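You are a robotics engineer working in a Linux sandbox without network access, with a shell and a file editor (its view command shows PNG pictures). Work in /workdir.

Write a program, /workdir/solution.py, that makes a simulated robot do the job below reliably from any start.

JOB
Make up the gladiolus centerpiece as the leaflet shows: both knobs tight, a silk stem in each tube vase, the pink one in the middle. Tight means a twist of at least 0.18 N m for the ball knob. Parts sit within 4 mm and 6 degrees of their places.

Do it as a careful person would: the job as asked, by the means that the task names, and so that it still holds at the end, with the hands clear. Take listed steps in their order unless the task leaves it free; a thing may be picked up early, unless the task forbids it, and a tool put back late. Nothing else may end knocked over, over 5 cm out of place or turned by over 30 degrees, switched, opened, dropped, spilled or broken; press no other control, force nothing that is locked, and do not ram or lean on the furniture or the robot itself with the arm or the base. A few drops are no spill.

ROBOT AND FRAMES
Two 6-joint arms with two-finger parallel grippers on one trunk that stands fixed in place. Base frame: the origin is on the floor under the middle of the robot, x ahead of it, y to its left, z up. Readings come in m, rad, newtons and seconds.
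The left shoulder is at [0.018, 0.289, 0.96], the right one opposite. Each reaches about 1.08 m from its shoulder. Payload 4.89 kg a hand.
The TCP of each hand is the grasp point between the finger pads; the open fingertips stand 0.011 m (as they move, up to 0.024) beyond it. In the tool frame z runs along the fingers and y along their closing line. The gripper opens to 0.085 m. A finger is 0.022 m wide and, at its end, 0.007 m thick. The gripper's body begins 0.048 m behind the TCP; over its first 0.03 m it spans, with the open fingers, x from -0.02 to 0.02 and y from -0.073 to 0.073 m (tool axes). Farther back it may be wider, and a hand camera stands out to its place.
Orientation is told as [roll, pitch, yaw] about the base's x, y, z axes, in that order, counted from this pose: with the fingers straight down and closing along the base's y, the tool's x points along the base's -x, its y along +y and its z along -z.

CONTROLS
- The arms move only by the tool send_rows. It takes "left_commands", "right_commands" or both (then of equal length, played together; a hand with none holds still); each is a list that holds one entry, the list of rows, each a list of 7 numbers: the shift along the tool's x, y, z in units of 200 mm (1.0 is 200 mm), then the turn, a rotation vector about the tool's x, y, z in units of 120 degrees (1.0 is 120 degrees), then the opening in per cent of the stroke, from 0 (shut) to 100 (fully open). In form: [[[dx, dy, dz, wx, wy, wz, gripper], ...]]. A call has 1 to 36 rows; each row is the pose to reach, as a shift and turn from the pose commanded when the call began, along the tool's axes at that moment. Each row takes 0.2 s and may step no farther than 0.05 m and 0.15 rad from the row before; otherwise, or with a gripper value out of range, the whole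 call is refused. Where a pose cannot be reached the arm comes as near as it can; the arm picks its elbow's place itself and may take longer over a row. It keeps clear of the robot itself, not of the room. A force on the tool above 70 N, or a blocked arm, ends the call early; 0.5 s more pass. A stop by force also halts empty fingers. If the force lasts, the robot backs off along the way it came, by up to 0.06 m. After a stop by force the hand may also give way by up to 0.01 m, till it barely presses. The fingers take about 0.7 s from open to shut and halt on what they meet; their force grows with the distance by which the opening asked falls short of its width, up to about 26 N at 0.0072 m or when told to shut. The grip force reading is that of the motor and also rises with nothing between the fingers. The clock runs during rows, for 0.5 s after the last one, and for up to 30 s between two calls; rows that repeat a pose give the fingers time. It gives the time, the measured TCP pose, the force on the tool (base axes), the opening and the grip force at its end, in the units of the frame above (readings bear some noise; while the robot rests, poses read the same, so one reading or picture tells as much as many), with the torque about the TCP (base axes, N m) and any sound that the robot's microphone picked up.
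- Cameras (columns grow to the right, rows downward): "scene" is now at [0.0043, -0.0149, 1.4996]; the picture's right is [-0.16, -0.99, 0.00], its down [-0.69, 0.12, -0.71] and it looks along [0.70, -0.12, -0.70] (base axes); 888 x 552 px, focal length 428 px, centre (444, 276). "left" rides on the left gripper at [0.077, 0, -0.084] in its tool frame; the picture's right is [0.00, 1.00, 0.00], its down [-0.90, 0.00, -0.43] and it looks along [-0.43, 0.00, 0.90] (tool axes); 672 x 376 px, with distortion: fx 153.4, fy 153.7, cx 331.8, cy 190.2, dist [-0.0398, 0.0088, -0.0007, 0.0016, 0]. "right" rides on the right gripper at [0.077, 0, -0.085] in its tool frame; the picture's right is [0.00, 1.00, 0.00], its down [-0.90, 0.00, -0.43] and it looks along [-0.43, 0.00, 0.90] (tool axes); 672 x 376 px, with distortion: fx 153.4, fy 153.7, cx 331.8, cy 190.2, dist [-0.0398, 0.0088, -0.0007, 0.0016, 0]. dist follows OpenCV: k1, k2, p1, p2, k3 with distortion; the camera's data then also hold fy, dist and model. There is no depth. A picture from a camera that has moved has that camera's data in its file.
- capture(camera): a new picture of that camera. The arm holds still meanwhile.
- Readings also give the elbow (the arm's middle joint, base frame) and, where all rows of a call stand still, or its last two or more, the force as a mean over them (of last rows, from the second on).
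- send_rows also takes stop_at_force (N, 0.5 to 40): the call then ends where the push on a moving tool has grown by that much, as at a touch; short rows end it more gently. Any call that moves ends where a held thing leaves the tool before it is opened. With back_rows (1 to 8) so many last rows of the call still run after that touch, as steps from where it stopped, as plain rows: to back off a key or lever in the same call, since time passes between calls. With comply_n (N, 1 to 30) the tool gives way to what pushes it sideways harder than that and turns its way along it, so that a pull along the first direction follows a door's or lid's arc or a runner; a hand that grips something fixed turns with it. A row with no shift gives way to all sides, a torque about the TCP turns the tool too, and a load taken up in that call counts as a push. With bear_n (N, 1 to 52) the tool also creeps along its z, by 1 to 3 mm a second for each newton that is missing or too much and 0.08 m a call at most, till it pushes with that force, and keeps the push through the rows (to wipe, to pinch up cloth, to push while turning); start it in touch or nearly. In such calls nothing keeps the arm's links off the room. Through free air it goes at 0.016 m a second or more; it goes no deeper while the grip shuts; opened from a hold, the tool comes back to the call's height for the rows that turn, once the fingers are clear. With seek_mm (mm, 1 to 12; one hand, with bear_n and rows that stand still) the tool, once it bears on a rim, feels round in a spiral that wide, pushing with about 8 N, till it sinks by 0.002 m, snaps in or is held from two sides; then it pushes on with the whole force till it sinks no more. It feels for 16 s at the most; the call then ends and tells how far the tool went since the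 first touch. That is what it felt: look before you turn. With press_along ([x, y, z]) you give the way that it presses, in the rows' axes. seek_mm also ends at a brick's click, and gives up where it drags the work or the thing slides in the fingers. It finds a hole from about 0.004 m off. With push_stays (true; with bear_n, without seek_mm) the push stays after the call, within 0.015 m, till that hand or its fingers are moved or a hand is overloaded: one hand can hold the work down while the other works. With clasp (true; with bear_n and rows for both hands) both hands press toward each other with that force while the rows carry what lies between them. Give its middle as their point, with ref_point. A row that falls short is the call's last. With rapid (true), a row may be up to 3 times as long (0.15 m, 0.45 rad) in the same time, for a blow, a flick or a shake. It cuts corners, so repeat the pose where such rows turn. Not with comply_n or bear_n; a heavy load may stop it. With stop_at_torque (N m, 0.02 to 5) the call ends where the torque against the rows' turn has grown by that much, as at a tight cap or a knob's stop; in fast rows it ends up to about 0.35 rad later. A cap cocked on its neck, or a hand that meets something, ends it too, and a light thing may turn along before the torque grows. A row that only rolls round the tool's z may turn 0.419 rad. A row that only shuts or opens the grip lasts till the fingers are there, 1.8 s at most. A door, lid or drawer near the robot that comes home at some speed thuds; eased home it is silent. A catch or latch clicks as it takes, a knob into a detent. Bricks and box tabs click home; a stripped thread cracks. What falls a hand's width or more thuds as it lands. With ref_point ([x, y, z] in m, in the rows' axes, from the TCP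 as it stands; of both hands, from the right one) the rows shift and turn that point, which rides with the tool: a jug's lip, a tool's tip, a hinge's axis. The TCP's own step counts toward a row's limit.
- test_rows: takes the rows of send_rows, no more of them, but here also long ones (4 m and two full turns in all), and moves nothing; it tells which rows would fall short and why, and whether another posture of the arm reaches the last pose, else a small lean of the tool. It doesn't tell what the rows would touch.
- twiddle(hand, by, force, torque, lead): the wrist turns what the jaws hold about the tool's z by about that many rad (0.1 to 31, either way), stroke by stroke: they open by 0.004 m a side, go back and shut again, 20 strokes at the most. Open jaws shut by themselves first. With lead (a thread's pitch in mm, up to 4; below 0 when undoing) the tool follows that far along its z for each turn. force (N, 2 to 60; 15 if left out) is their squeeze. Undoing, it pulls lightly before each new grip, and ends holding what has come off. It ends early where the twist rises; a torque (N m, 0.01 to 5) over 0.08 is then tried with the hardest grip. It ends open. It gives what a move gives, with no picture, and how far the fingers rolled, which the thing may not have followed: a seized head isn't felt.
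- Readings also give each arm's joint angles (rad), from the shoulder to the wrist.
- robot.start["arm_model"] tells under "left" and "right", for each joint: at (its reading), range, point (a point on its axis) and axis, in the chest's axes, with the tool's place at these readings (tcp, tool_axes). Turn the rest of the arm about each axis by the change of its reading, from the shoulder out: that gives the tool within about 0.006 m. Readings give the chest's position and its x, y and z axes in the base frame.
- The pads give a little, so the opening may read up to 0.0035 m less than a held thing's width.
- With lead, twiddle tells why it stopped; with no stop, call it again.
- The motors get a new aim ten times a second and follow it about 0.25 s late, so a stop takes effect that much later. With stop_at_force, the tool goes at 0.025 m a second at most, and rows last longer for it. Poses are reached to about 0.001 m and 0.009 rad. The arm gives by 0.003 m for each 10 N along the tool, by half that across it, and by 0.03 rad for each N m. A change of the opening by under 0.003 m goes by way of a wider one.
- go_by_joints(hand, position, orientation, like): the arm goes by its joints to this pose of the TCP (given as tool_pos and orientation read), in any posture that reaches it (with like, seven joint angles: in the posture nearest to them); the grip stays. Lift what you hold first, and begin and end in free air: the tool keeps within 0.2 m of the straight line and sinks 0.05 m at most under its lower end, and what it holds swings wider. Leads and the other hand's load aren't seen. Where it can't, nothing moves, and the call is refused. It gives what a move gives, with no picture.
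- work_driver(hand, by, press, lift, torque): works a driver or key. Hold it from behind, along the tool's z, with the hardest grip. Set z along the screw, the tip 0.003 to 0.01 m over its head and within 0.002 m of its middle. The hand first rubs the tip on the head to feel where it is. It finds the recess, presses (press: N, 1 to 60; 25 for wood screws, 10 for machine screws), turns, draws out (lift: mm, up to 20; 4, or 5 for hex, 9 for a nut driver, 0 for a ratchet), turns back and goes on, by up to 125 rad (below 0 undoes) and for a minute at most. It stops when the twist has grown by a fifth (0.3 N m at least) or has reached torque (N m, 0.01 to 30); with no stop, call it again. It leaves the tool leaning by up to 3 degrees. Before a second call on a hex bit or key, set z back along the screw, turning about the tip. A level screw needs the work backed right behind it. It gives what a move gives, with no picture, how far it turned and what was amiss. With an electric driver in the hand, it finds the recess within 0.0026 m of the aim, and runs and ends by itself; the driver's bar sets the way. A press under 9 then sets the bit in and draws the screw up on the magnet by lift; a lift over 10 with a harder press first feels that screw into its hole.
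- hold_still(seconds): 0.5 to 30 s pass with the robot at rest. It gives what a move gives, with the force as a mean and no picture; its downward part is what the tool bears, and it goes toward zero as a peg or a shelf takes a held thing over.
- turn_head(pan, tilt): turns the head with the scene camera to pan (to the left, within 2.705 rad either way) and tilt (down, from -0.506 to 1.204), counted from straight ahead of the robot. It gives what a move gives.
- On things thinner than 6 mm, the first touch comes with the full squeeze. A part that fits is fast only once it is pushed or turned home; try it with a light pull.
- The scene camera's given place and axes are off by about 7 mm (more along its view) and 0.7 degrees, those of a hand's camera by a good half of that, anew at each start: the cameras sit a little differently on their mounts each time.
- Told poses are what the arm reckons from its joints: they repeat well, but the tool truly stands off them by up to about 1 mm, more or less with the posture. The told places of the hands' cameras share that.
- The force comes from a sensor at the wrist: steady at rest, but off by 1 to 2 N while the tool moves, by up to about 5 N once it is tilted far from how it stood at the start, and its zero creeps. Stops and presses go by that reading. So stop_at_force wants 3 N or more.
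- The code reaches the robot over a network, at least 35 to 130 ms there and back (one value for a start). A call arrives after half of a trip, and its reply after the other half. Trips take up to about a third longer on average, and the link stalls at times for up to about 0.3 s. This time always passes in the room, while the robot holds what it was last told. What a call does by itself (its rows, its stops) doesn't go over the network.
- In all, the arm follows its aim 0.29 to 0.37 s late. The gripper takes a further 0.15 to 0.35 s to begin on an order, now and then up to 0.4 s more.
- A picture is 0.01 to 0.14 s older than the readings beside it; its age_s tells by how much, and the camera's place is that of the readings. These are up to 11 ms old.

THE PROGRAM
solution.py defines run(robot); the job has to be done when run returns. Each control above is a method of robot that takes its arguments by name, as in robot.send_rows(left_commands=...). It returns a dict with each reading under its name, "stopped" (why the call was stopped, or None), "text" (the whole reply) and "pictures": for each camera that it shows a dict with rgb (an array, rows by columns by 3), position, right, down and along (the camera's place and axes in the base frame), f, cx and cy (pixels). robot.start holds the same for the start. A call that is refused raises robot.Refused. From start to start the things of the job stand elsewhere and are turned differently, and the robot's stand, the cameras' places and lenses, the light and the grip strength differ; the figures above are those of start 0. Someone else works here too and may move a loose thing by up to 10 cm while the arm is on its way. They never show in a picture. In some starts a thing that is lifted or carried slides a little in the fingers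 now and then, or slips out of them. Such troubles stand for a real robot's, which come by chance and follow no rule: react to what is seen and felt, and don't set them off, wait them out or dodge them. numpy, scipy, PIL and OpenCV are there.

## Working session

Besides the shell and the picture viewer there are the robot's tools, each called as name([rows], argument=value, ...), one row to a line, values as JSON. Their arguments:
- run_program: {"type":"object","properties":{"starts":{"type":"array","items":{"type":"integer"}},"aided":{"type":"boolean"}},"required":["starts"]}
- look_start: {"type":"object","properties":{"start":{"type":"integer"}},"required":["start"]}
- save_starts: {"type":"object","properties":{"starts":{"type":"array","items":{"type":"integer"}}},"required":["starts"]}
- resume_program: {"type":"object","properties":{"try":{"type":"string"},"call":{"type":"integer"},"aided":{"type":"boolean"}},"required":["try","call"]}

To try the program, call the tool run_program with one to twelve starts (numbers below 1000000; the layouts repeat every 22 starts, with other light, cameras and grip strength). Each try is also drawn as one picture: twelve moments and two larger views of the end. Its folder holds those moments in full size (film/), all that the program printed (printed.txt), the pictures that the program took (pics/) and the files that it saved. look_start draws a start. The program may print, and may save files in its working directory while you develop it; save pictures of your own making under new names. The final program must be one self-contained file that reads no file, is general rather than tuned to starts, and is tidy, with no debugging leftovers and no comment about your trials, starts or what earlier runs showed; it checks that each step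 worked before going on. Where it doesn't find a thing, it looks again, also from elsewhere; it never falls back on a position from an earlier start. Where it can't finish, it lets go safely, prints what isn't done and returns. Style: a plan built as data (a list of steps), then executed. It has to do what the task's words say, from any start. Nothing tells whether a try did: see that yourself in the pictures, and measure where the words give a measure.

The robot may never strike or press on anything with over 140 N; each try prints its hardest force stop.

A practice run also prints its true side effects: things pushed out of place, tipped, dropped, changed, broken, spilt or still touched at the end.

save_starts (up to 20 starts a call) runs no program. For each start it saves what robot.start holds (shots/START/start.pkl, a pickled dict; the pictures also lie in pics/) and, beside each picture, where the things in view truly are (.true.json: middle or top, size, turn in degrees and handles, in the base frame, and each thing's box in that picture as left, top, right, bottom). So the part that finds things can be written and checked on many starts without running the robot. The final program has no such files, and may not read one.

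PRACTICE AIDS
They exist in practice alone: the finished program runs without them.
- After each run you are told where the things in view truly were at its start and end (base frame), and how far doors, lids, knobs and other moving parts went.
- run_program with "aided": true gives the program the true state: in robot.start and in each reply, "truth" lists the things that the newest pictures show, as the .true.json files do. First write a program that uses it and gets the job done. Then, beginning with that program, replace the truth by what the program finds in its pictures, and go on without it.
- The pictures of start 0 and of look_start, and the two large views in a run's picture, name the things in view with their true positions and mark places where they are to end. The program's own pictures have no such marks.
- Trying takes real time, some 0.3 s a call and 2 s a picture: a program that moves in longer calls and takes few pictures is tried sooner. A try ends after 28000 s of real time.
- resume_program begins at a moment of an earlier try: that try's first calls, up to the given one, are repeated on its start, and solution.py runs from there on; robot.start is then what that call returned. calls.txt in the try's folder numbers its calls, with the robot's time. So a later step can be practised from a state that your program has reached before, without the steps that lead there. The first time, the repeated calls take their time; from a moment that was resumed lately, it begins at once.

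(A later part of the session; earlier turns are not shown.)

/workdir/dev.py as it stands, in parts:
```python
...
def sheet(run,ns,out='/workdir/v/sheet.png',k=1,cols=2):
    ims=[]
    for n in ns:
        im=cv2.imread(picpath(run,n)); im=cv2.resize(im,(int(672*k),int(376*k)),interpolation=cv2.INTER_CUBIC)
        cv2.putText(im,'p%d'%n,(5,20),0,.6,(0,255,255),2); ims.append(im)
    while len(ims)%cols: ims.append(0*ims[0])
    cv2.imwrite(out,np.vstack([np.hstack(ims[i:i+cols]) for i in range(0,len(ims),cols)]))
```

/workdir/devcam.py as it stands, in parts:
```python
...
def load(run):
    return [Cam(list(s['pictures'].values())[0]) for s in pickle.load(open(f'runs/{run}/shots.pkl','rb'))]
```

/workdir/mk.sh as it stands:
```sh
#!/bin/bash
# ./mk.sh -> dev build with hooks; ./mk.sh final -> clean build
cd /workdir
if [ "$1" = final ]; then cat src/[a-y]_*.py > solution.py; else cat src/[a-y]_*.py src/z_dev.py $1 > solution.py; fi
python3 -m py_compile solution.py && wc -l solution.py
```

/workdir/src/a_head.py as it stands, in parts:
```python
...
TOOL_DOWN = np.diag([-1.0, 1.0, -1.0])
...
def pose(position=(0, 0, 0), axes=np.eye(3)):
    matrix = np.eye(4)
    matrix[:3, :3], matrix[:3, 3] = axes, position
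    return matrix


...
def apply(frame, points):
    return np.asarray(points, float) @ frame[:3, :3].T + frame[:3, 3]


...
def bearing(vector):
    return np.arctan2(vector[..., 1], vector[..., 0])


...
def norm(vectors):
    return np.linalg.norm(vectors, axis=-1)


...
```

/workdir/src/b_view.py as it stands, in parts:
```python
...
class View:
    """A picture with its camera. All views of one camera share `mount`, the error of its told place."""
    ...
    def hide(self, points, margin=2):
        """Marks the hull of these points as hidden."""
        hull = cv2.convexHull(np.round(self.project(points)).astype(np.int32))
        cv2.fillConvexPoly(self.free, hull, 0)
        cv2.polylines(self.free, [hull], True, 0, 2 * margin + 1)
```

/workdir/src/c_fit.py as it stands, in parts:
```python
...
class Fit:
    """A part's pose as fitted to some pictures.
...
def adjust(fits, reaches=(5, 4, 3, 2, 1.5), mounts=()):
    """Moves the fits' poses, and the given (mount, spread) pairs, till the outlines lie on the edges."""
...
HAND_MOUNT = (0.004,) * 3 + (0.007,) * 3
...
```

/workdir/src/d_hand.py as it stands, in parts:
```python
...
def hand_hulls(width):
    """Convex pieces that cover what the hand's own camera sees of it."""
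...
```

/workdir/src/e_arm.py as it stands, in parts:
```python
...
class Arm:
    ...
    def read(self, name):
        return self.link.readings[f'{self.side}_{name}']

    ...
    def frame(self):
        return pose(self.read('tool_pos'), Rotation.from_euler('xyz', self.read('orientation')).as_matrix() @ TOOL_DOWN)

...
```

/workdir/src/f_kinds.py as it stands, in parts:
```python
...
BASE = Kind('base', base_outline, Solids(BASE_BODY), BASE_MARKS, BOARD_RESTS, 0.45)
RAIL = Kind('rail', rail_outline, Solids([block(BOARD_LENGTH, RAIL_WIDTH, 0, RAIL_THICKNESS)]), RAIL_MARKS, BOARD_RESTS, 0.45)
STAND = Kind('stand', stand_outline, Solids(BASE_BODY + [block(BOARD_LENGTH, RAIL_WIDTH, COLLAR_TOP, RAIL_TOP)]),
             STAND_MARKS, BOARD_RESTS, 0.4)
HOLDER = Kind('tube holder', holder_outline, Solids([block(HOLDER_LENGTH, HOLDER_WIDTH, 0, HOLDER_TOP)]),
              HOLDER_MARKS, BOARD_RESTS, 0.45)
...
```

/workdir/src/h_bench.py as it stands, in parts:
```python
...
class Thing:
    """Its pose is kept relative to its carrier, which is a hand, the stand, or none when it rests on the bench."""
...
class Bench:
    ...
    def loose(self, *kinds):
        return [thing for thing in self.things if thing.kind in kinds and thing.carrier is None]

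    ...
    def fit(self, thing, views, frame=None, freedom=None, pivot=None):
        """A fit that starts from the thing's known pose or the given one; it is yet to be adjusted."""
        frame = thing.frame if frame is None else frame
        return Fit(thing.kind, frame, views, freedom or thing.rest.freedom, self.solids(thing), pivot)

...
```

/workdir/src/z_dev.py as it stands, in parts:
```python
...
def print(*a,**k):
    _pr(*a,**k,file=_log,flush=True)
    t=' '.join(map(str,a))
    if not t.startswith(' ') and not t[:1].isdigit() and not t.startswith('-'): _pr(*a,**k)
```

run_program(starts=[1,2,3,4])

```text
start 1: the program ran to its end; ended at 912 s after 327 calls; force stops 0; side effects: none; picture: runs/028_start1/film.png
truly, at the start (base frame, m): vase stand base middle [0.76, -0.173, 0.804], turned 44.0 degrees; top rail middle [0.79, 0.003, 0.746], turned 3.0 degrees; tube vase middle [0.674, 0.214, 0.812], turned 87.0 degrees; silk gladiolus middle [0.827, -0.484, 0.776], turned -81.0 degrees; tube vase middle [0.827, 0.229, 0.812], turned 173.0 degrees; silk gladiolus middle [0.839, -0.558, 0.776], turned -81.0 degrees; tube vase middle [0.975, 0.004, 0.812], turned -166.0 degrees; silk gladiolus middle [0.816, -0.41, 0.776], turned -81.0 degrees; ball knob middle [0.769, 0.214, 0.757], turned -154.0 degrees; ball knob middle [0.703, 0.108, 0.757], turned -91.0 degrees; garage door remote middle [0.76, 0.39, 0.748], turned 7.0 degrees; blue mailer right inner wall middle [0.745, 0.493, 0.741], turned to -0.0 degrees (shut 90.0, open 0.0); blue mailer right wall top middle [0.745, 0.525, 0.741], turned to -0.0 degrees (shut 90.0, open 0.0); blue mailer right front ear middle [0.671, 0.57, 0.741], turned to -0.0 degrees (shut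 90.0, open 0.0); blue mailer right outer wall middle [0.745, 0.557, 0.741], turned to -0.0 degrees (shut 90.0, open 0.0); tube holder middle [0.86, 0.145, 0.753], turned -90.0 degrees
truly, at the end (base frame, m): vase stand base middle [0.76, -0.172, 0.804], turned 43.0 degrees; top rail middle [0.761, -0.172, 0.854], turned 43.0 degrees; tube vase middle [0.812, -0.125, 0.824], turned 86.0 degrees; silk gladiolus middle [0.811, -0.115, 0.939], turned -57.0 degrees; tube vase middle [0.76, -0.172, 0.824], turned 140.0 degrees; silk gladiolus middle [0.763, -0.162, 0.939], turned -70.0 degrees; tube vase middle [0.709, -0.219, 0.824], turned -139.0 degrees; silk gladiolus middle [0.715, -0.212, 0.939], turned -25.0 degrees; ball knob middle [0.674, -0.252, 0.877], turned 107.0 degrees; ball knob middle [0.847, -0.092, 0.877], turned -117.0 degrees
truly, parts that move: blue mailer right inner wall turns from 90 (shut) to 0 (open) degrees: -0 at the start, -0 to -0 on the way, -0 at the end; blue mailer right wall top turns from 90 (shut) to 0 (open) degrees: -0 at the start, -0 to -0 on the way, -0 at the end; blue mailer right front ear turns from 90 (shut) to 0 (open) degrees: -0 at the start, -0 to -0 on the way, -0 at the end; blue mailer right outer wall turns from 90 (shut) to 0 (open) degrees: -0 at the start, -0 to -0 on the way, -0 at the end; blue mailer right back ear turns from 90 (shut) to 0 (open) degrees: 0 at the start, 0 to 0 on the way, 0 at the end
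The centerpiece is made up.

start 2: the program ran to its end; ended at 1080 s after 384 calls; force stops 0; side effects: none; picture: runs/028_start2/film.png
truly, at the start (base frame, m): vase stand base middle [0.83, -0.169, 0.804], turned 170.0 degrees; top rail middle [0.834, 0.08, 0.746], turned 3.0 degrees; tube vase middle [0.665, 0.078, 0.812], turned 105.0 degrees; silk gladiolus middle [0.877, -0.394, 0.776], turned -96.0 degrees; tube vase middle [0.778, -0.016, 0.812], turned 2.0 degrees; silk gladiolus middle [0.869, -0.468, 0.776], turned -96.0 degrees; tube vase middle [0.946, -0.031, 0.812], turned 129.0 degrees; silk gladiolus middle [0.885, -0.319, 0.776], turned -96.0 degrees; ball knob middle [0.745, 0.265, 0.757], turned -120.0 degrees; ball knob middle [0.801, 0.275, 0.757], turned 5.0 degrees; tube holder middle [0.86, 0.195, 0.753], turned -90.0 degrees; garage door remote middle [0.76, 0.44, 0.748], turned 7.0 degrees; stem rest middle [0.869, -0.393, 0.759], turned -96.0 degrees
truly, at the end (base frame, m): vase stand base middle [0.776, -0.164, 0.804], turned 160.0 degrees; top rail middle [0.775, -0.164, 0.854], turned -20.0 degrees; tube vase middle [0.841, -0.187, 0.824], turned 57.0 degrees; silk gladiolus middle [0.704, -0.145, 0.939], turned -111.0 degrees; tube vase middle [0.775, -0.164, 0.824], turned -34.0 degrees; silk gladiolus middle [0.779, -0.171, 0.939], turned -80.0 degrees; tube vase middle [0.709, -0.141, 0.824], turned 93.0 degrees; silk gladiolus middle [0.851, -0.184, 0.939], turned -56.0 degrees; ball knob middle [0.887, -0.204, 0.877], turned 27.0 degrees; ball knob middle [0.665, -0.124, 0.877], turned 37.0 degrees
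truly, parts that move: blue mailer right inner wall turns from 90 (shut) to 0 (open) degrees: -0 at the start, -0 to -0 on the way, -0 at the end; blue mailer right wall top turns from 90 (shut) to 0 (open) degrees: -0 at the start, -0 to -0 on the way, -0 at the end; blue mailer right outer wall turns from 90 (shut) to 0 (open) degrees: -0 at the start, -0 to -0 on the way, -0 at the end; blue mailer right front ear turns from 90 (shut) to 0 (open) degrees: -0 at the start, -0 to -0 on the way, -0 at the end; blue mailer right back ear turns from 90 (shut) to 0 (open) degrees: 0 at the start, 0 to 0 on the way, 0 at the end
set the rail on the posts: the right hand got no proper grip
The centerpiece is made up.

start 3: the program ran to its end; ended at 1064 s after 376 calls; force stops 0; side effects: none; picture: runs/028_start3/film.png
truly, at the start (base frame, m): vase stand base middle [0.869, -0.225, 0.804], turned -11.0 degrees; top rail middle [0.65, 0.059, 0.746], turned 95.0 degrees; tube vase middle [0.906, -0.037, 0.818], turned -79.0 degrees; silk gladiolus middle [0.805, -0.525, 0.776], turned -93.0 degrees; tube vase middle [0.877, 0.15, 0.812], turned 160.0 degrees; silk gladiolus middle [0.802, -0.6, 0.776], turned -93.0 degrees; tube vase middle [0.826, 0.156, 0.812], turned 43.0 degrees; silk gladiolus middle [0.809, -0.45, 0.776], turned -93.0 degrees; ball knob middle [0.787, 0.077, 0.757], turned -116.0 degrees; ball knob middle [0.835, -0.115, 0.757], turned -117.0 degrees; stem rest middle [0.797, -0.525, 0.759], turned -93.0 degrees; garage door remote middle [0.76, 0.34, 0.748], turned 7.0 degrees
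truly, at the end (base frame, m): vase stand base middle [0.804, -0.242, 0.804], turned -30.0 degrees; top rail middle [0.803, -0.242, 0.854], turned -30.0 degrees; tube vase middle [0.864, -0.277, 0.824], turned -128.0 degrees; silk gladiolus middle [0.754, -0.208, 0.939], turned -113.0 degrees; tube vase middle [0.743, -0.207, 0.824], turned 135.0 degrees; silk gladiolus middle [0.809, -0.25, 0.939], turned -98.0 degrees; tube vase middle [0.804, -0.241, 0.825], turned 2.0 degrees; silk gladiolus middle [0.863, -0.284, 0.939], turned -91.0 degrees; ball knob middle [0.701, -0.183, 0.877], turned 177.0 degrees; ball knob middle [0.906, -0.301, 0.877], turned -171.0 degrees
truly, parts that move: blue mailer right inner wall turns from 90 (shut) to 0 (open) degrees: -0 at the start, -0 to -0 on the way, -0 at the end; blue mailer right wall top turns from 90 (shut) to 0 (open) degrees: -0 at the start, -0 to -0 on the way, -0 at the end; blue mailer right outer wall turns from 90 (shut) to 0 (open) degrees: -0 at the start, -0 to -0 on the way, -0 at the end; blue mailer right front ear turns from 90 (shut) to 0 (open) degrees: -0 at the start, -0 to -0 on the way, -0 at the end; blue mailer right back ear turns from 90 (shut) to 0 (open) degrees: 0 at the start, 0 to 0 on the way, 0 at the end; blue mailer right lid wing turns from 90 (shut) to 0 (open) degrees: 0 at the start, 0 to 0 on the way, 0 at the end; blue mailer front wall turns from 90 (shut) to 0 (open) degrees: 0 at the start, 0 to 0 on the way, 0 at the end
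stand a tube vase in the far hole: the tube vase does not go into its socket
The centerpiece is made up.

start 4: the program ran to its end; ended at 777 s after 233 calls; force stops 0; side effects: none; picture: runs/028_start4/film.png
truly, at the start (base frame, m): vase stand base middle [0.777, -0.061, 0.804], turned -162.0 degrees; top rail middle [0.875, 0.17, 0.746], turned -3.0 degrees; tube vase middle [0.659, 0.251, 0.812], turned 83.0 degrees; silk gladiolus middle [0.819, -0.321, 0.776], turned -90.0 degrees; tube vase middle [0.84, 0.239, 0.812], turned 42.0 degrees; silk gladiolus middle [0.818, -0.396, 0.776], turned -90.0 degrees; tube vase middle [0.86, 0.397, 0.812], turned 91.0 degrees; silk gladiolus middle [0.819, -0.246, 0.776], turned -90.0 degrees; ball knob middle [0.79, 0.358, 0.757], turned 26.0 degrees; ball knob middle [0.721, 0.285, 0.757], turned -77.0 degrees; garage door remote middle [0.76, 0.54, 0.748], turned 7.0 degrees; blue mailer right inner wall middle [0.745, 0.643, 0.741], turned to -0.0 degrees (shut 90.0, open 0.0); tube holder middle [0.86, 0.295, 0.753], turned -90.0 degrees; blue mailer right wall top middle [0.745, 0.675, 0.741], turned to -0.0 degrees (shut 90.0, open 0.0); stem rest middle [0.811, -0.321, 0.759], turned -90.0 degrees; blue mailer right front ear middle [0.671, 0.72, 0.741], turned to -0.0 degrees (shut 90.0, open 0.0)
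truly, at the end (base frame, m): vase stand base middle [0.765, -0.037, 0.804], turned -126.0 degrees; top rail middle [0.765, -0.037, 0.854], turned 54.0 degrees; tube vase middle [0.659, 0.251, 0.812], turned 83.0 degrees; silk gladiolus middle [0.819, -0.321, 0.776], turned -90.0 degrees; tube vase middle [0.84, 0.239, 0.812], turned 42.0 degrees; silk gladiolus middle [0.818, -0.396, 0.776], turned -90.0 degrees; tube vase middle [0.86, 0.397, 0.812], turned 91.0 degrees; silk gladiolus middle [0.819, -0.246, 0.776], turned -90.0 degrees; ball knob middle [1.004, 0.049, 0.753], turned -6.0 degrees; ball knob middle [0.834, 0.058, 0.877], turned -95.0 degrees
truly, parts that move: blue mailer right inner wall turns from 90 (shut) to 0 (open) degrees: -0 at the start, -0 to -0 on the way, -0 at the end; blue mailer right wall top turns from 90 (shut) to 0 (open) degrees: -0 at the start, -0 to -0 on the way, -0 at the end; blue mailer right front ear turns from 90 (shut) to 0 (open) degrees: -0 at the start, -0 to -0 on the way, -0 at the end; blue mailer right outer wall turns from 90 (shut) to 0 (open) degrees: -0 at the start, -0 to -0 on the way, -0 at the end; blue mailer right back ear turns from 90 (shut) to 0 (open) degrees: 0 at the start, 0 to 0 on the way, 0 at the end
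screw a knob onto the far post: the knob has not stayed in its seat
screw a knob onto the far post: a knob is not in sight
tighten the far knob: the stand has been moved
tighten the far knob: a knob is not in sight
tighten the far knob: a knob is not in sight
tighten the far knob: a knob is not in sight
tighten the far knob: a knob is not in sight
Not done: tighten the far knob; screw a knob onto the near post; tighten the near knob; stand a tube vase in the far hole; stand a tube vase in the middle hole; stand a tube vase in the near hole; put a white stem in the far vase; put the pink stem in the middle vase; put a white stem in the near vase; clear the hands and look the centerpiece over
```

```bash
cd /workdir; ls runs/028_start4; cut -c1-150 runs/028_start4/log.txt | sed -n '18,110p'
```

```text
calls.txt
film
film.png
log.txt
pics
printed.txt
solution.py
states.pkl
   best stem 0.87 (0.6399 -0.3958 0.7770 y-0.5) red 0.63
   best knob 0.48 (0.7924 0.3588 0.7400 y0.0) 
   best knob 0.40 (0.7227 0.2869 0.7400 y0.0) 
  57.0 STEP set the rail on the posts call 21 cpu 12
  57.0  take rail left c1.3 p0.15 x0.033 r0.00 (0.8766 0.1704 0.7397 y177.3) -> (0.7780 -0.0610 0.8476 y18.2)
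  75.5   confirm p10 rail True a0.95 n198 d0.8 (0.8770 0.1706 0.7397 y177.2)
  77.6   confirm p11 rail True a0.97 n178 d0.3 (0.8770 0.1708 0.7399 y177.2)
  87.1   gripped w0.0461 40.4 [-0.3 -0.1 -0.3]
  89.4   in hand p12 a0.80/0.80 n119 [-0.3  0.8  0.7] [1. 2. 5.]
  93.8   in hand p13 a0.68/0.69 n119 [-0.3  0.7  0.8] [1. 3. 5.]
  93.8   confirm p13 base True a0.92 n147 d1.7 (0.7794 -0.0602 0.7398 y18.2)
  98.1   in hand p14 a0.75/0.76 n119 [-0.2  0.8  0.7] [1. 2. 4.]
  98.1   confirm p14 base True a0.00 n0 d0.0 (0.7794 -0.0602 0.7398 y18.2)
 103.6   lower to 0.104: True 0.1087 [0.5 0.7 0.7]
 107.3   confirm p15 stand True a0.60 n206 d1.3 (0.7797 -0.0608 0.7398 y18.5)
 107.3 STEP screw a knob onto the far post call 42 cpu 13
 107.3  take stand right c0.0 p0.00 x0.000 r0.00 (0.7797 -0.0608 0.7398 y18.5) -> (0.7597 -0.0408 0.7398 y55.1)
 121.0   confirm p16 stand True a0.75 n226 d1.7 (0.7783 -0.0615 0.7399 y18.5)
 122.8   confirm p17 stand True a0.64 n214 d0.6 (0.7779 -0.0615 0.7403 y18.5)
 131.0   gripped w0.0461 40.3 [0.3 0.1 0.9]
 139.3   confirm p18 stand True a0.76 n220 d1.6 (0.7593 -0.0410 0.7405 y54.5)
 139.3  take knob left c2.1 p0.00 x0.000 r0.00 (0.7924 0.3588 0.7400 y0.0) -> (0.8278 0.0551 0.8605 y-125.5)
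 150.9   confirm p19 knob True a0.67 n29 d1.3 (0.7917 0.3577 0.7400 y0.0)
 153.0   confirm p20 knob False a0.55 n27 d0.0 (0.7917 0.3577 0.7400 y0.0)
   best knob 0.48 (0.7922 0.3583 0.7400 y0.0) 
 163.2   gripped w0.0247 40.8 [-0.1  0.5  0.6]
 165.5   in hand p21 a0.55/0.55 n7 [0.6 0.1 0.7] [-0.  0.  0.]
 174.6   in hand p22 a0.55/0.55 n7 [0.7 0.1 0.8] [-0.  0.  0.]
 174.6   confirm p22 stand True a0.74 n204 d3.3 (0.7619 -0.0401 0.7403 y-125.2)
 178.5   in hand p23 a0.55/0.55 n7 [0.6 0.1 0.7] [-0.  0.  0.]
 178.5   confirm p23 stand True a0.84 n219 d0.2 (0.7619 -0.0402 0.7402 y-125.3)
 185.7   lower to 0.122: True 0.1286 [ 0.  -0.2  0.4]
 207.8   twiddle 2.618 the grip shut on nothing [0.8298, 0.0564, 0.8963]
 211.5   in place p24 knob False a0.14 n28 [ 0.8 -0.2  0.3]
screw a knob onto the far post: the knob has not stayed in its seat
   best stand 0.51 (0.7603 -0.0409 0.7400 y54.6) 
   best tube holder 0.82 (0.8621 0.2953 0.7399 y-0.1) 
   best tube vase 0.80 (0.8623 0.3978 0.7400 y0.0) 
   best tube vase 0.66 (0.8417 0.2403 0.7400 y0.0) 
   best tube vase 0.57 (0.6610 0.2525 0.7400 y0.0) 
   best stem 0.86 (0.6394 -0.3958 0.7770 y-0.6) red 0.60
   best stem 0.85 (0.6401 -0.3210 0.7770 y-0.4) red 0.11
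   best stem 0.84 (0.6401 -0.2460 0.7770 y-0.3) red 0.11
   best knob 0.48 (0.7221 0.2857 0.7400 y0.0) 
   best knob 0.23 (0.9945 0.0555 0.7400 y0.0) 
screw a knob onto the far post: a knob is not in sight
   best stand 0.51 (0.7607 -0.0403 0.7403 y54.6) 
   best tube holder 0.77 (0.8624 0.2953 0.7400 y-0.0) 
   best tube vase 0.84 (0.8630 0.3982 0.7400 y0.0) 
   best tube vase 0.66 (0.8420 0.2404 0.7400 y0.0) 
   best tube vase 0.63 (0.6612 0.2527 0.7400 y0.0) 
   best stem 0.81 (0.6402 -0.3963 0.7770 y-0.3) red 0.62
   best stem 0.81 (0.6407 -0.3212 0.7770 y-0.3) red 0.10
   best stem 0.80 (0.6412 -0.2458 0.7770 y-0.2) red 0.10
   best knob 0.37 (0.7224 0.2855 0.7400 y0.0) 
   best knob 0.34 (0.9956 0.0548 0.7400 y0.0) 
 326.5  take knob left c2.4 p0.00 x0.000 r0.00 (0.7224 0.2855 0.7400 y0.0) -> (0.8291 0.0559 0.8603 y-125.4)
 339.6   confirm p43 knob False a0.52 n29 d0.0 (0.7224 0.2855 0.7400 y0.0)
   best knob 0.41 (0.7225 0.2850 0.7400 y0.0) 
 341.7   confirm p44 knob True a0.61 n27 d2.2 (0.7227 0.2872 0.7400 y0.0)
 352.1   gripped w0.0252 40.8 [ 0.  -0.3  1. ]
 354.4   in hand p45 a0.50/0.50 n6 [0.4 0.1 0.5] [-0.  0.  0.]
 361.2   in hand p46 a0.50/0.50 n6 [0.4 0.1 0.5] [-0.  0.  0.]
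 361.2   confirm p46 stand True a0.74 n204 d1.8 (0.7621 -0.0400 0.7403 y-125.2)
 365.1   in hand p47 a0.60/0.60 n6 [0.4 0.1 0.4] [-0.  0.  0.]
 365.1   confirm p47 stand True a0.84 n219 d0.3 (0.7619 -0.0401 0.7403 y-125.3)
 372.1   lower to 0.122: True 0.1269 [-0.8 -2.  -2. ]
 441.2   twiddle 18.326 None [0.8325, 0.0572, 0.8952]
 505.6   twiddle 15.708 None [0.8344, 0.0581, 0.8931]
 540.4   twiddle 3.491 the twist at the wrist rose to the torque asked for [0.8345, 0.0584, 0.8927]
 543.9   in place p48 knob True a0.40 n27 [2.  2.9 1.4]
 543.9 STEP tighten the far knob call 150 cpu 29
 546.6   confirm p49 stand True a0.83 n223 d9.2 (0.7674 -0.0355 0.7402 y-126.2)
tighten the far knob: the stand has been moved
   best stand 0.44 (0.7659 -0.0363 0.7401 y53.7) 
   best tube holder 0.84 (0.8623 0.2954 0.7400 y-0.1) 
   best tube vase 0.76 (0.8622 0.3978 0.7400 y0.0) 
   best tube vase 0.63 (0.8419 0.2404 0.7400 y0.0) 
   best tube vase 0.59 (0.6615 0.2524 0.7400 y0.0) 
   best stem 0.83 (0.6395 -0.3962 0.7770 y-0.0) red 0.64
   best stem 0.80 (0.6400 -0.3211 0.7770 y-0.3) red 0.10
   best stem 0.72 (0.6406 -0.2460 0.7770 y-0.3) red 0.10
   best knob 0.20 (0.9979 0.0559 0.7400 y0.0) 
tighten the far knob: a knob is not in sight
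   best stand 0.52 (0.7660 -0.0364 0.7399 y53.7) 
   best tube holder 0.81 (0.8622 0.2953 0.7400 y-0.1) 
   best tube vase 0.76 (0.8624 0.3979 0.7400 y0.0) 
   best tube vase 0.75 (0.8421 0.2403 0.7400 y0.0) 
   best tube vase 0.62 (0.6614 0.2521 0.7400 y0.0) 
   best stem 0.88 (0.6395 -0.3212 0.7770 y-0.3) red 0.10
   best stem 0.88 (0.6396 -0.3958 0.7770 y-0.7) red 0.60
   best stem 0.82 (0.6403 -0.2461 0.7770 y-0.3) red 0.11
   best knob 0.23 (0.9976 0.0514 0.7400 y0.0) 
```

```bash
cd /workdir && cut -c1-150 runs/028_start2/log.txt | sed -n '19,50p'; echo; grep -a -n "STEP\|lower\|!!\|SOUND\|/[0-9] \|^[a-z]" runs/028_start3/log.txt | cut -c1-200
```

```text
   best knob 0.56 (0.7444 0.2664 0.7400 y0.0) 
   best knob 0.54 (0.8006 0.2757 0.7400 y0.0) 
  55.5 STEP set the rail on the posts call 21 cpu 12
  55.5  take rail right c0.6 p0.15 x-0.002 r0.00 (0.8339 0.0815 0.7398 y2.6) -> (0.8304 -0.1690 0.8481 y169.9)
  74.2   confirm p10 rail True a0.83 n208 d1.6 (0.8339 0.0800 0.7401 y2.7)
  75.9   confirm p11 rail True a0.74 n208 d0.7 (0.8338 0.0802 0.7407 y2.7)
set the rail on the posts: the right hand got no proper grip
   best base 0.71 (0.8305 -0.1691 0.7400 y169.9) 
   best rail 0.76 (0.8323 0.1110 0.7398 y1.7) 
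   best tube holder 0.80 (0.8603 0.1962 0.7399 y-0.1) 
   best tube vase 0.80 (0.6650 0.0793 0.7400 y0.0) 
   best tube vase 0.74 (0.7787 -0.0151 0.7400 y0.0) 
   best tube vase 0.64 (0.9472 -0.0306 0.7400 y0.0) 
   best stem 0.64 (0.7068 -0.3025 0.7770 y-6.6) red 0.08
   best stem 0.58 (0.6988 -0.3786 0.7770 y-6.3) red 0.09
   best stem 0.54 (0.6912 -0.4521 0.7770 y-5.9) red 0.52
   best knob 0.50 (0.7438 0.2662 0.7400 y0.0) 
   best knob 0.48 (0.8006 0.2757 0.7400 y0.0) 
 140.5  take rail right c1.8 p0.30 x-0.004 r0.00 (0.8323 0.1110 0.7398 y1.7) -> (0.8305 -0.1691 0.8480 y169.9)
 154.2   confirm p21 rail True a0.88 n208 d1.4 (0.8322 0.1097 0.7401 y1.8)
 156.0   confirm p22 rail True a0.70 n208 d0.7 (0.8320 0.1097 0.7408 y1.8)
 163.7   gripped w0.0460 29.5 [-0.5  1.   2.3]
 166.0   in hand p23 a0.77/0.77 n162 [-0.3  0.7  0.7] [ 1. -2. -0.]
 173.2   in hand p24 a0.75/0.74 n162 [-0.2  0.6  0.7] [ 1. -4. -0.]
 173.2   confirm p24 base True a0.79 n161 d1.5 (0.8302 -0.1683 0.7402 y170.1)
 177.5   in hand p25 a0.77/0.77 n162 [-0.3  0.6  0.8] [ 1. -2. -2.]
 177.5   confirm p25 base True a0.00 n0 d0.0 (0.8302 -0.1683 0.7402 y170.1)
 184.2   lower to 0.104: True 0.1291 [ 0.2  0.8 -0.4]
 194.0   lower to 0.104: True 0.1095 [-0.2  1.1  3. ]
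 197.5   confirm p26 stand True a0.73 n220 d1.2 (0.8310 -0.1678 0.7406 y170.2)
 197.5 STEP screw a knob onto the far post call 77 cpu 20
 197.5  take stand right c0.0 p0.00 x0.000 r0.00 (0.8310 -0.1678 0.7406 y170.2) -> (0.7810 -0.1678 0.7406 y161.0)

1:   0.0 STEP find the parts call 0 cpu 0
21:  55.3 STEP set the rail on the posts call 21 cpu 14
31: 110.8   lower to 0.104: True 0.1094 [0.2 0.1 0.2]
33: 114.3 STEP screw a knob onto the far post call 46 cpu 14
48: 163.1   lower to 0.122: True 0.1253 [0.2 0.2 1.6]
53: 330.8 STEP tighten the far knob call 82 cpu 15
56:0.06/10 0.06/9 0.09/10 0.08/10 0.10/10 0.09/9 0.11/9 0.09/8 0.07/8 0.09/8 0.12/8 0.13/8 0.17/8 0.20/8 0.18/8 0.26/7 0.20/6 0.27/6  376.8 STEP screw a knob onto the near post call 114 cpu 16
66: 412.0   lower to 0.122: True 0.1257 [0.  0.4 1.3]
71: 580.9 STEP tighten the near knob call 139 cpu 16
74:0.08/12 0.08/12 0.10/11 0.11/11 0.17/11 0.16/12 0.22/11 0.21/11 0.22/12 0.27/11  618.4 STEP stand a tube vase in the far hole call 165 cpu 16
84: 654.9   lower to 0.096: True 0.1217 [ 1.  -0.6  1.1]
85: 664.8   lower to 0.096: False 0.0964 [ 0.8 -0.4  0.4]
88: 671.3   lower to 0.008: True 0.0170 [ 0.9 -0.1  1.5]
90: 681.2   lower to 0.008: True 0.0163 [-0.2  0.2  0. ]
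92: 691.3   lower to 0.008: True 0.0162 [ 0.9 -0.7  0.7]
94: 700.1   lower to 0.008: True 0.0163 [ 0.1 -0.2  2.5]
96: 709.7   lower to 0.008: True 0.0164 [ 0.8 -0.3  0.6]
98:stand a tube vase in the far hole: the tube vase does not go into its socket
104: 738.9   lower to 0.096: False 0.0964 [ 0.5 -0.5  0.1]
107: 748.3   lower to 0.008: True 0.0125 [ 0.8 -0.4  1.2]
109: 751.6 STEP stand a tube vase in the middle hole call 229 cpu 18
119: 784.5   lower to 0.096: True 0.1110 [ 1.4 -2.4  1.5]
120: 793.8   lower to 0.096: False 0.0957 [ 0.4 -1.6 -0.1]
123: 801.7   lower to 0.008: True 0.0109 [ 0.9 -2.1  1.2]
125: 805.2 STEP stand a tube vase in the near hole call 255 cpu 19
141: 876.2   lower to 0.096: False 0.0960 [ 2.3 -0.6  0.4]
144: 882.2   lower to 0.008: True 0.0244 [ 2.8 -1.2  0.3]
145: 891.2   lower to 0.008: True 0.0161 [ 2.2 -0.9  1.9]
147: 900.2   lower to 0.008: True 0.0121 [ 2.  -0.3  1.6]
149: 903.7 STEP put a white stem in the far vase call 298 cpu 20
158: 951.4   lower to 0.037: False 0.0366 [2.4 0.4 1.3]
162: 955.4 STEP put the pink stem in the middle vase call 322 cpu 21
171:1004.1   lower to 0.037: False 0.0365 [2.9 0.8 1.1]
175:1007.7 STEP put a white stem in the near vase call 348 cpu 22
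184:1053.5   lower to 0.037: False 0.0368 [ 2.  -2.5  0.1]
188:1057.1 STEP clear the hands and look the centerpiece over call 373 cpu 22
```

```bash
cd /workdir && sed -n '21,38p' runs/028_start2/calls.txt | tr '\n' ';'; echo; for s in 1 2 3 4; do grep -a "mounts\|joint" runs/028_start$s/log.txt; done; ls runs/028_start2/film; python3 -c "
exec(open('dev.py').read())
sheet('028_start2',[10,11,12,22])"; cat shots/4/pics/000_scene.true.json | head -c 900
```

```text
21 55.6 s capture;22 74.2 s send_rows;23 74.2 s capture;24 75.9 s send_rows;25 76.0 s capture;26 77.3 s send_rows;27 78.5 s send_rows;28 79.8 s send_rows;29 81.1 s send_rows;30 83.7 s send_rows;31 85.8 s send_rows;32 87.7 s send_rows;33 89.5 s send_rows;34 95.2 s send_rows;35 95.3 s capture;36 99.8 s send_rows;37 99.8 s capture;38 104.8 s send_rows;
   joint [('base', 0.93), ('rail', 0.92), ('tube holder', 0.84)]
   joint [('base', 0.94), ('rail', 0.94), ('tube holder', 0.93)]
   mounts [ 0.1  2.1  1.5 -0.2 -5.4  6.6] [ 1.  -0.3  2.8 -0.2 -6.3 -2.5] [  5.5  -1.4   2.8   4.1  17.2 -14.1]
   joint [('base', 0.84), ('rail', 0.85), ('tube holder', 0.79)]
   joint [('base', 0.92), ('rail', 0.85), ('tube holder', 0.87)]
   mounts [ 3.  -4.8 -1.1 -2.3  2.5 -1.5] [ 1.2 -1.8 -5.5  0.5 -0.3 -2.6] [ 0.8 -1.6 -0.9 -5.9  1.8 -4.4]
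   joint [('base', 0.9), ('rail', 0.89), ('tube holder', 0.79)]
   joint [('base', 0.94), ('rail', 0.93), ('tube holder', 0.79)]
   mounts [ 0.4  0.1 -3.1 -1.6 -4.2 -2.3] [ 0.5  5.  -9.5  0.2  1.1 -6.8] [ 0.8 -0.1 -7.7 -6.2  4.5  0.4]
   joint [('base', 0.89), ('rail', 0.93), ('tube holder', 0.86)]
   joint [('base', 0.97), ('rail', 0.96), ('tube holder', 0.93)]
   mounts [ 2.2 -2.5 -1.3  0.1  0.2  3.6] [-6.1 -0.  -4.8 -4.3 -1.2  1. ] [-8.1  2.2  9.   1.7 -4.   2.2]
00_0s.png
01_29s.png
02_54s.png
03_105s.png
04_141s.png
05_183s.png
06_232s.png
07_290s.png
08_489s.png
09_758s.png
10_938s.png
11_1080s.png
{"time_s": 0.0, "things": [{"name": "vase stand base", "centre": [0.777, -0.061, 0.804], "size": [0.27, 0.085, 0.128], "yaw": -162.0, "tilt": 0, "foot_top_z": [0.74, 0.868], "box": [426, 224, 496, 331]}, {"name": "top rail", "centre": [0.875, 0.17, 0.746], "size": [0.27, 0.046, 0.012], "yaw": -3.0, "tilt": 0, "foot_top_z": [0.74, 0.752], "box": [356, 235, 386, 302]}, {"name": "tube vase", "centre": [0.659, 0.251, 0.812], "size": [0.025, 0.025, 0.145], "yaw": 83.0, "tilt": 0, "foot_top_z": [0.74, 0.885], "box": [312, 280, 336, 331]}, {"name": "silk gladiolus", "centre": [0.819, -0.321, 0.776], "size": [0.068, 0.064, 0.358], "yaw": -90.0, "tilt": 90, "foot_top_z": [0.739, 0.813], "box": [543, 246, 574, 316]}, {"name": "tube vase", "centre": [0.84, 0.239, 0.812], "size": [0.025, 0.025, 0.145], "yaw": 42.0, "tilt": 0, "foot_top_z": [0.74, 0.885], "box": [331, 230, 350, 279]}, {"name": "silk 
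```

View /workdir/v/sheet.png

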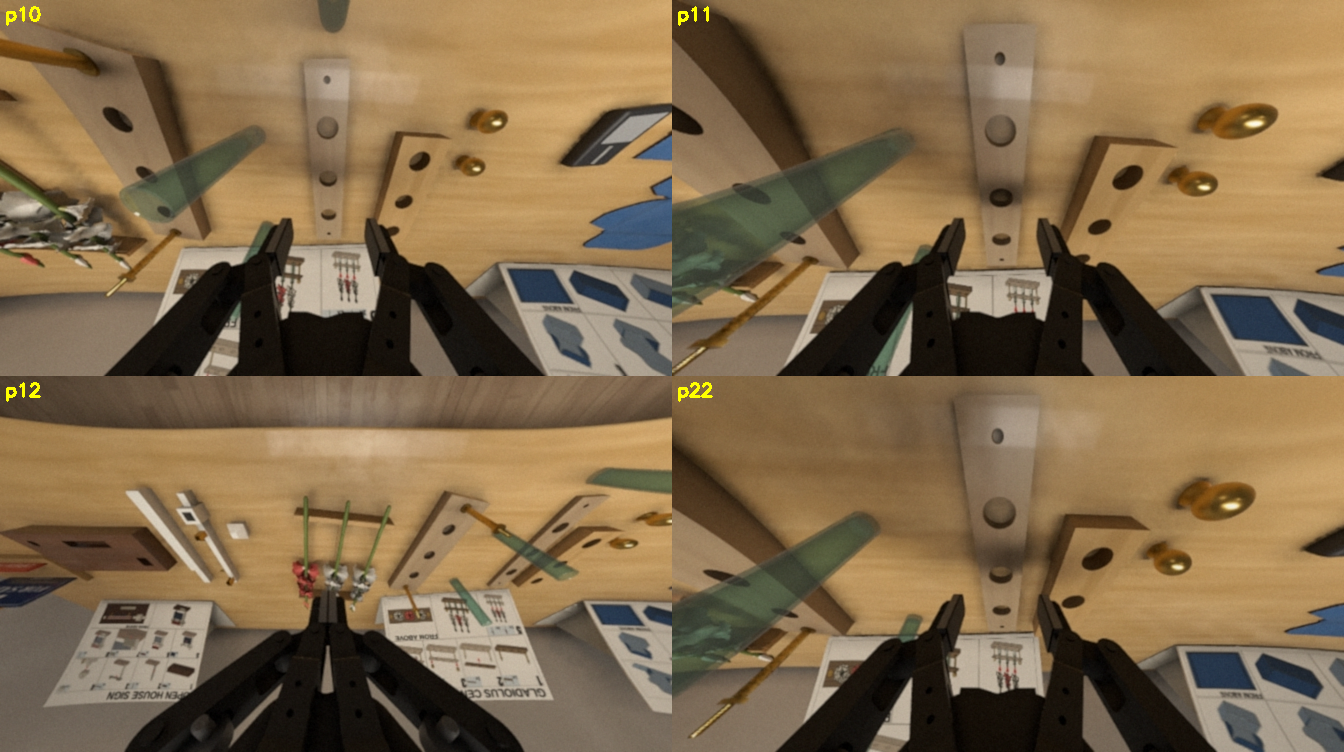

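```bash
cd /workdir && cat > solution.py <<'E'
def run(robot):
    print(robot.start['text'][:1500])
    robot.capture(camera='right')
E
cat >> dev.py <<'E'
ALLK={k.name:k for k in list(globals().values()) if isinstance(k,Kind)}
class States:
    def __init__(s,run):
        s.run=run; s.dir=glob.glob(f'/workdir/runs/{run}*')[0]; d=pickle.load(open(s.dir+'/states.pkl','rb')); s.S=d['S']; s.bare=d['bare']
        s.files=sorted(glob.glob(s.dir+'/pics/*.png'))[3:]
        s.mounts=dict(zip(('right','left','scene'),[m.copy() for m in s.S[-1]['mounts']]))
    def view(s,n):
        e=s.S[n-1]; pic=dict(e['pic']); pic['rgb']=cv2.imread(s.files[n-1])[:,:,::-1].copy(); v=View(pic,s.mounts[e['cam']]); v.cam=e['cam']; v.n=n
        if e['cam']!='scene':
            r=e['read']; side=e['cam']
            v.tool=pose(r[side+'_tool_pos'],Rotation.from_euler('xyz',r[side+'_orientation']).as_matrix()@TOOL_DOWN); v.width=r[side+'_grip_width']
            for hull in hand_hulls(v.width): v.hide(apply(v.tool,hull),4)
        return v
    def bench(s,n):
        B=Bench(); B.bare=None if s.bare is None else s.bare.astype(float)
        for name,f,c,pink,r in s.S[n-1]['things']:
            t=Thing(ALLK[name],f,ALLK[name].rests[r],None,pink); t.where=c; B.things.append(t)
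        return B
E
cat > t22.py <<'E'
exec(open('dev.py').read()); import sys
np.set_printoptions(suppress=True,linewidth=150)
R=States('028_start4')
def cal(ns,fixed=False):
    V=[R.view(n) for n in ns]; V=[v for v in V if v.cam!='scene']; B=R.bench(10)
    fits=[B.fit(t,[v for v in V if t.kind is HOLDER or v.n<=(11 if t.kind is RAIL else 13)]) for t in B.loose(BASE,RAIL,HOLDER)]
    B2=R.bench(43)
    vs=[v for v in V if 18<=v.n<=47]
    if vs: fits+=[B2.fit(B2.loose(STAND)[0],vs)]
    adjust(fits,(4,3,2,1.5,1.5),[(R.mounts[a],HAND_MOUNT) for a in ('right','left')])
    print([np.round(R.mounts[a]*1000,1) for a in ('right','left')]); print([(f.kind.name,f.frame[:3,3].round(4),round(f.agreement,2)) for f in fits])
    return fits,V,B
cal(range(1,9))
fits,V,B=cal(range(1,48))
for f in fits:
    for v in f.views:
        g=adjust([Fit(f.kind,f.frame,[v],{0:.02,1:.02,5:.2},f.others)],(3,2,1.5))
        if g.looked_for>80 and norm(v.eye-f.frame[:3,3])<.45: print(f.kind.name,v.n,v.cam,v.tool[:3,3].round(2),'yaw %4.0f'%np.degrees(bearing(-v.tool[:3,0])),((g.frame-f.frame)[:2,3]*1000).round(1),round(g.agreement,2))
E
python3 t22.py
```

```text
[array([ 2.1, -2.6, -1.3, -0.1,  0.4,  3.6]), array([-6.2, -0.1, -4.8, -4.5, -1.1,  1.2])]
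[('base', array([ 0.778 , -0.061 ,  0.7394]), np.float32(0.9)), ('rail', array([0.8766, 0.1704, 0.7397]), np.float32(0.94)), ('tube holder', array([0.8623, 0.2953, 0.74  ]), np.float32(0.88))]
[array([ 1.4, -2.2, -0.5,  0.3,  1.3,  3.6]), array([-6.8, -1. , -4.9, -7.1,  1. ,  0.4])]
[('base', array([ 0.7789, -0.0608,  0.7392]), np.float32(0.87)), ('rail', array([0.8767, 0.1705, 0.7395]), np.float32(0.95)), ('tube holder', array([0.8621, 0.2954, 0.7399]), np.float32(0.84)), ('stand', array([ 0.7613, -0.0403,  0.7398]), np.float32(0.8))]
base 2 right [ 0.8  -0.25  0.96] yaw  -74 [-1.4 -1.2] 0.95
base 3 right [ 0.76 -0.08  0.97] yaw   17 [-0.5 -0.6] 0.88
base 4 right [ 0.78 -0.12  0.96] yaw  109 [-0.9  0.2] 0.95
base 7 left [0.76 0.08 0.97] yaw  -17 [0.1 0.6] 0.88
base 10 left [0.89 0.17 0.87] yaw   -3 [0.5 0.4] 0.89
base 11 left [0.9  0.17 0.81] yaw   -3 [-0.   0.2] 0.86
base 12 left [0.91 0.17 0.8 ] yaw   -3 [ 0.2 -0.5] 0.87
base 13 left [0.81 0.05 0.86] yaw   17 [0.4 0.1] 0.93
rail 3 right [ 0.76 -0.08  0.97] yaw   17 [-0.4 -1.1] 0.91
rail 6 left [0.8  0.25 0.96] yaw   74 [ 0.4 -0.1] 0.96
rail 7 left [0.76 0.08 0.97] yaw  -17 [-0.3  0. ] 0.94
rail 8 left [0.78 0.12 0.96] yaw -109 [-0.2  0.2] 0.94
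rail 10 left [0.89 0.17 0.87] yaw   -3 [ 0.1 -0.1] 0.94
rail 11 left [0.9  0.17 0.81] yaw   -3 [-0.2  0.1] 0.97
tube holder 5 left [0.74 0.44 1.  ] yaw    0 [-0.8  0.2] 0.9
tube holder 6 left [0.8  0.25 0.96] yaw   74 [ 0.4 -0.2] 0.87
tube holder 7 left [0.76 0.08 0.97] yaw  -17 [-0.5  0. ] 0.83
tube holder 8 left [0.78 0.12 0.96] yaw -109 [-0.1 -0.1] 0.93
tube holder 10 left [0.89 0.17 0.87] yaw   -3 [ 0.1 -0.1] 0.84
tube holder 11 left [0.9  0.17 0.81] yaw   -3 [-0.3  0.2] 0.78
tube holder 12 left [0.91 0.17 0.8 ] yaw   -3 [0.2 0.3] 0.72
tube holder 19 left [0.79 0.36 0.88] yaw   75 [-0.1 -0. ] 0.92
tube holder 20 left [0.79 0.36 0.82] yaw   75 [0.1 0. ] 0.89
tube holder 21 left [0.79 0.36 0.81] yaw   75 [ 0.  -0.1] 0.84
tube holder 22 left [0.83 0.   0.92] yaw  -21 [ 0.1 -0. ] 0.75
tube holder 23 left [0.83 0.06 0.92] yaw  -21 [ 0.2 -0.1] 0.79
tube holder 24 left [0.83 0.06 0.96] yaw   10 [ 1. -0.] 0.71
tube holder 29 left [0.7  0.47 1.  ] yaw   -0 [-1.   0.3] 0.87
tube holder 30 left [0.76 0.28 0.96] yaw   75 [ 0.8 -0.2] 0.88
tube holder 31 left [0.72 0.11 0.97] yaw  -17 [-0.8 -0.7] 0.83
tube holder 32 left [0.74 0.15 0.96] yaw -109 [-0.3  0.2] 0.91
tube holder 38 left [0.74 0.39 1.  ] yaw   -0 [-0.5  0.3] 0.93
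tube holder 40 left [0.76 0.03 0.97] yaw  -17 [-0.4 -0.6] 0.8
tube holder 46 left [0.83 0.01 0.92] yaw  -21 [0.3 0. ] 0.75
tube holder 47 left [0.83 0.06 0.92] yaw  -20 [0.2 0. ] 0.77
stand 18 right [ 0.76 -0.04  0.93] yaw   55 [-1.2 -0.5] 0.76
stand 22 left [0.83 0.   0.92] yaw  -21 [0.2 0. ] 0.74
stand 23 left [0.83 0.06 0.92] yaw  -21 [ 0.2 -0. ] 0.84
stand 24 left [0.83 0.06 0.96] yaw   10 [0.6 0.2] 0.76
stand 26 right [ 0.76 -0.22  0.96] yaw  -75 [-1.1 -1.9] 0.88
stand 27 right [ 0.72 -0.05  0.97] yaw   17 [-0.7 -1. ] 0.86
stand 28 right [ 0.74 -0.09  0.96] yaw  109 [-1.  -0.4] 0.8
stand 31 left [0.72 0.11 0.97] yaw  -17 [-0.7 -0. ] 0.85
stand 36 right [ 0.76 -0.13  0.97] yaw   17 [-0.5 -0.6] 0.86
stand 40 left [0.76 0.03 0.97] yaw  -17 [-0.3  0.1] 0.78
stand 43 left [0.72 0.28 0.88] yaw  -15 [-0.1 -0.8] 0.91
stand 46 left [0.83 0.01 0.92] yaw  -21 [0.4 0.2] 0.75
stand 47 left [0.83 0.06 0.92] yaw  -20 [ 0.1 -0. ] 0.85
```

resume_program(try="runs/028_start2", call=31)

```text
start 2: the program ran to its end; ended at 86 s after 1 calls; force stops 0; side effects: vases rail is still touched; picture: runs/029_start2/film.png
truly, at the start (base frame, m): vase stand base middle [0.83, -0.169, 0.804], turned 170.0 degrees; top rail middle [0.834, 0.08, 0.746], turned 3.0 degrees; tube vase middle [0.665, 0.078, 0.812], turned 105.0 degrees; silk gladiolus middle [0.877, -0.394, 0.776], turned -96.0 degrees; tube vase middle [0.778, -0.016, 0.812], turned 2.0 degrees; silk gladiolus middle [0.869, -0.468, 0.776], turned -96.0 degrees; tube vase middle [0.946, -0.031, 0.812], turned 129.0 degrees; silk gladiolus middle [0.885, -0.319, 0.776], turned -96.0 degrees; ball knob middle [0.745, 0.265, 0.757], turned -120.0 degrees; ball knob middle [0.801, 0.275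, 0.757], turned 5.0 degrees; tube holder middle [0.86, 0.195, 0.753], turned -90.0 degrees; garage door remote middle [0.76, 0.44, 0.748], turned 7.0 degrees; stem rest middle [0.869, -0.393, 0.759], turned -96.0 degrees
truly, at the end (base frame, m): vase stand base middle [0.83, -0.169, 0.804], turned 170.0 degrees; top rail middle [0.833, 0.095, 0.746], turned 2.0 degrees; tube vase middle [0.665, 0.078, 0.812], turned 105.0 degrees; silk gladiolus middle [0.877, -0.394, 0.776], turned -96.0 degrees; tube vase middle [0.778, -0.016, 0.812], turned 2.0 degrees; silk gladiolus middle [0.869, -0.468, 0.776], turned -96.0 degrees; tube vase middle [0.946, -0.031, 0.812], turned 129.0 degrees; silk gladiolus middle [0.885, -0.319, 0.776], turned -96.0 degrees; ball knob middle [0.745, 0.265, 0.757], turned -120.0 degrees; ball knob middle [0.801, 0.275, 0.757], turned 5.0 degrees; tube holder middle [0.86, 0.195, 0.753], turned -90.0 degrees; leaflet middle [1.104, -0.02, 0.873], turned -85.0 degrees; garage door remote middle [0.76, 0.44, 0.748], turned 7.0 degrees
truly, parts that move: blue mailer right inner wall turns from 90 (shut) to 0 (open) degrees: -0 at the start, -0 to -0 on the way, -0 at the end; blue mailer right wall top turns from 90 (shut) to 0 (open) degrees: -0 at the start, -0 to -0 on the way, -0 at the end; blue mailer right outer wall turns from 90 (shut) to 0 (open) degrees: -0 at the start, -0 to -0 on the way, -0 at the end; blue mailer right front ear turns from 90 (shut) to 0 (open) degrees: -0 at the start, -0 to -0 on the way, -0 at the end; blue mailer right back ear turns from 90 (shut) to 0 (open) degrees: 0 at the start, 0 to 0 on the way, 0 at the end
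time: 85.8
left_tool_pos: [0.447, 0.629, 1.1494]
left_orientation: [0.005, -0.005, 0.005]
left_force: [0.1, 0.3, 0.2]
left_mean force: [-0.15, 0.51, 0.16]
left_wrist_torque: [-0.08, 0.02, -0.01]
left_grip_width: 0.0
left_grip_force: 24.2
left_joint angles: [-0.805, -0.176, 0.0, 1.716, 1.546, 1.571, -0.799]
left_elbow: [0.013, 0.3613, 1.378]
right_tool_pos: [0.8312, 0.08, 0.7664]
right_orientation: [-0.002, -0.15, 0.045]
right_force: [-0.3, -0.2, 2.0]
right_mean force: [-0.41, 0.38, 1.45]
right_wrist_torque: [-0.14, -0.02, -0.02]
right_grip_width: 0.0156
right_grip_force: 30.0
right_joint angles: [0.445, 1.239, 0.0, 0.607, 1.984, 1.63, 0.394]
right_elbow: [0.4199, -0.2412, 1.0989]
right joints allow a turn about the tool's z of: [2.618, -3.316]
chest position: [-0.0002, -0.0001, 0.9601]
chest axes: [[1.0, 0.0, 0.0001], [0.0, 1.0, 0.0], [-0.0001, 0.0, 1.0]]
head pan, tilt: [-0.101, 0.721]
```

```bash
cd /workdir && ./mk.sh && ls runs/029_start2 runs/029_start2/pics runs/029_start2/film; python3 - <<'E'
import cv2,glob
f=sorted(glob.glob('/workdir/runs/029_start2/pics/*right.png'))[-1]; print(f)
im=cv2.imread(f); cv2.imwrite('/workdir/v/a.png',cv2.resize(im,None,fx=2,fy=2,interpolation=cv2.INTER_CUBIC))
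E
```

```text
1634 solution.py
runs/029_start2:
calls.txt
film
film.png
pics
printed.txt
solution.py

runs/029_start2/film:
00_0s.png
01_9s.png
02_19s.png
03_24s.png
04_29s.png
05_34s.png
06_49s.png
07_54s.png
08_74s.png
09_80s.png
10_86s.png
11_86s.png

runs/029_start2/pics:
044_right.json
044_right.png
/workdir/runs/029_start2/pics/044_right.png
```

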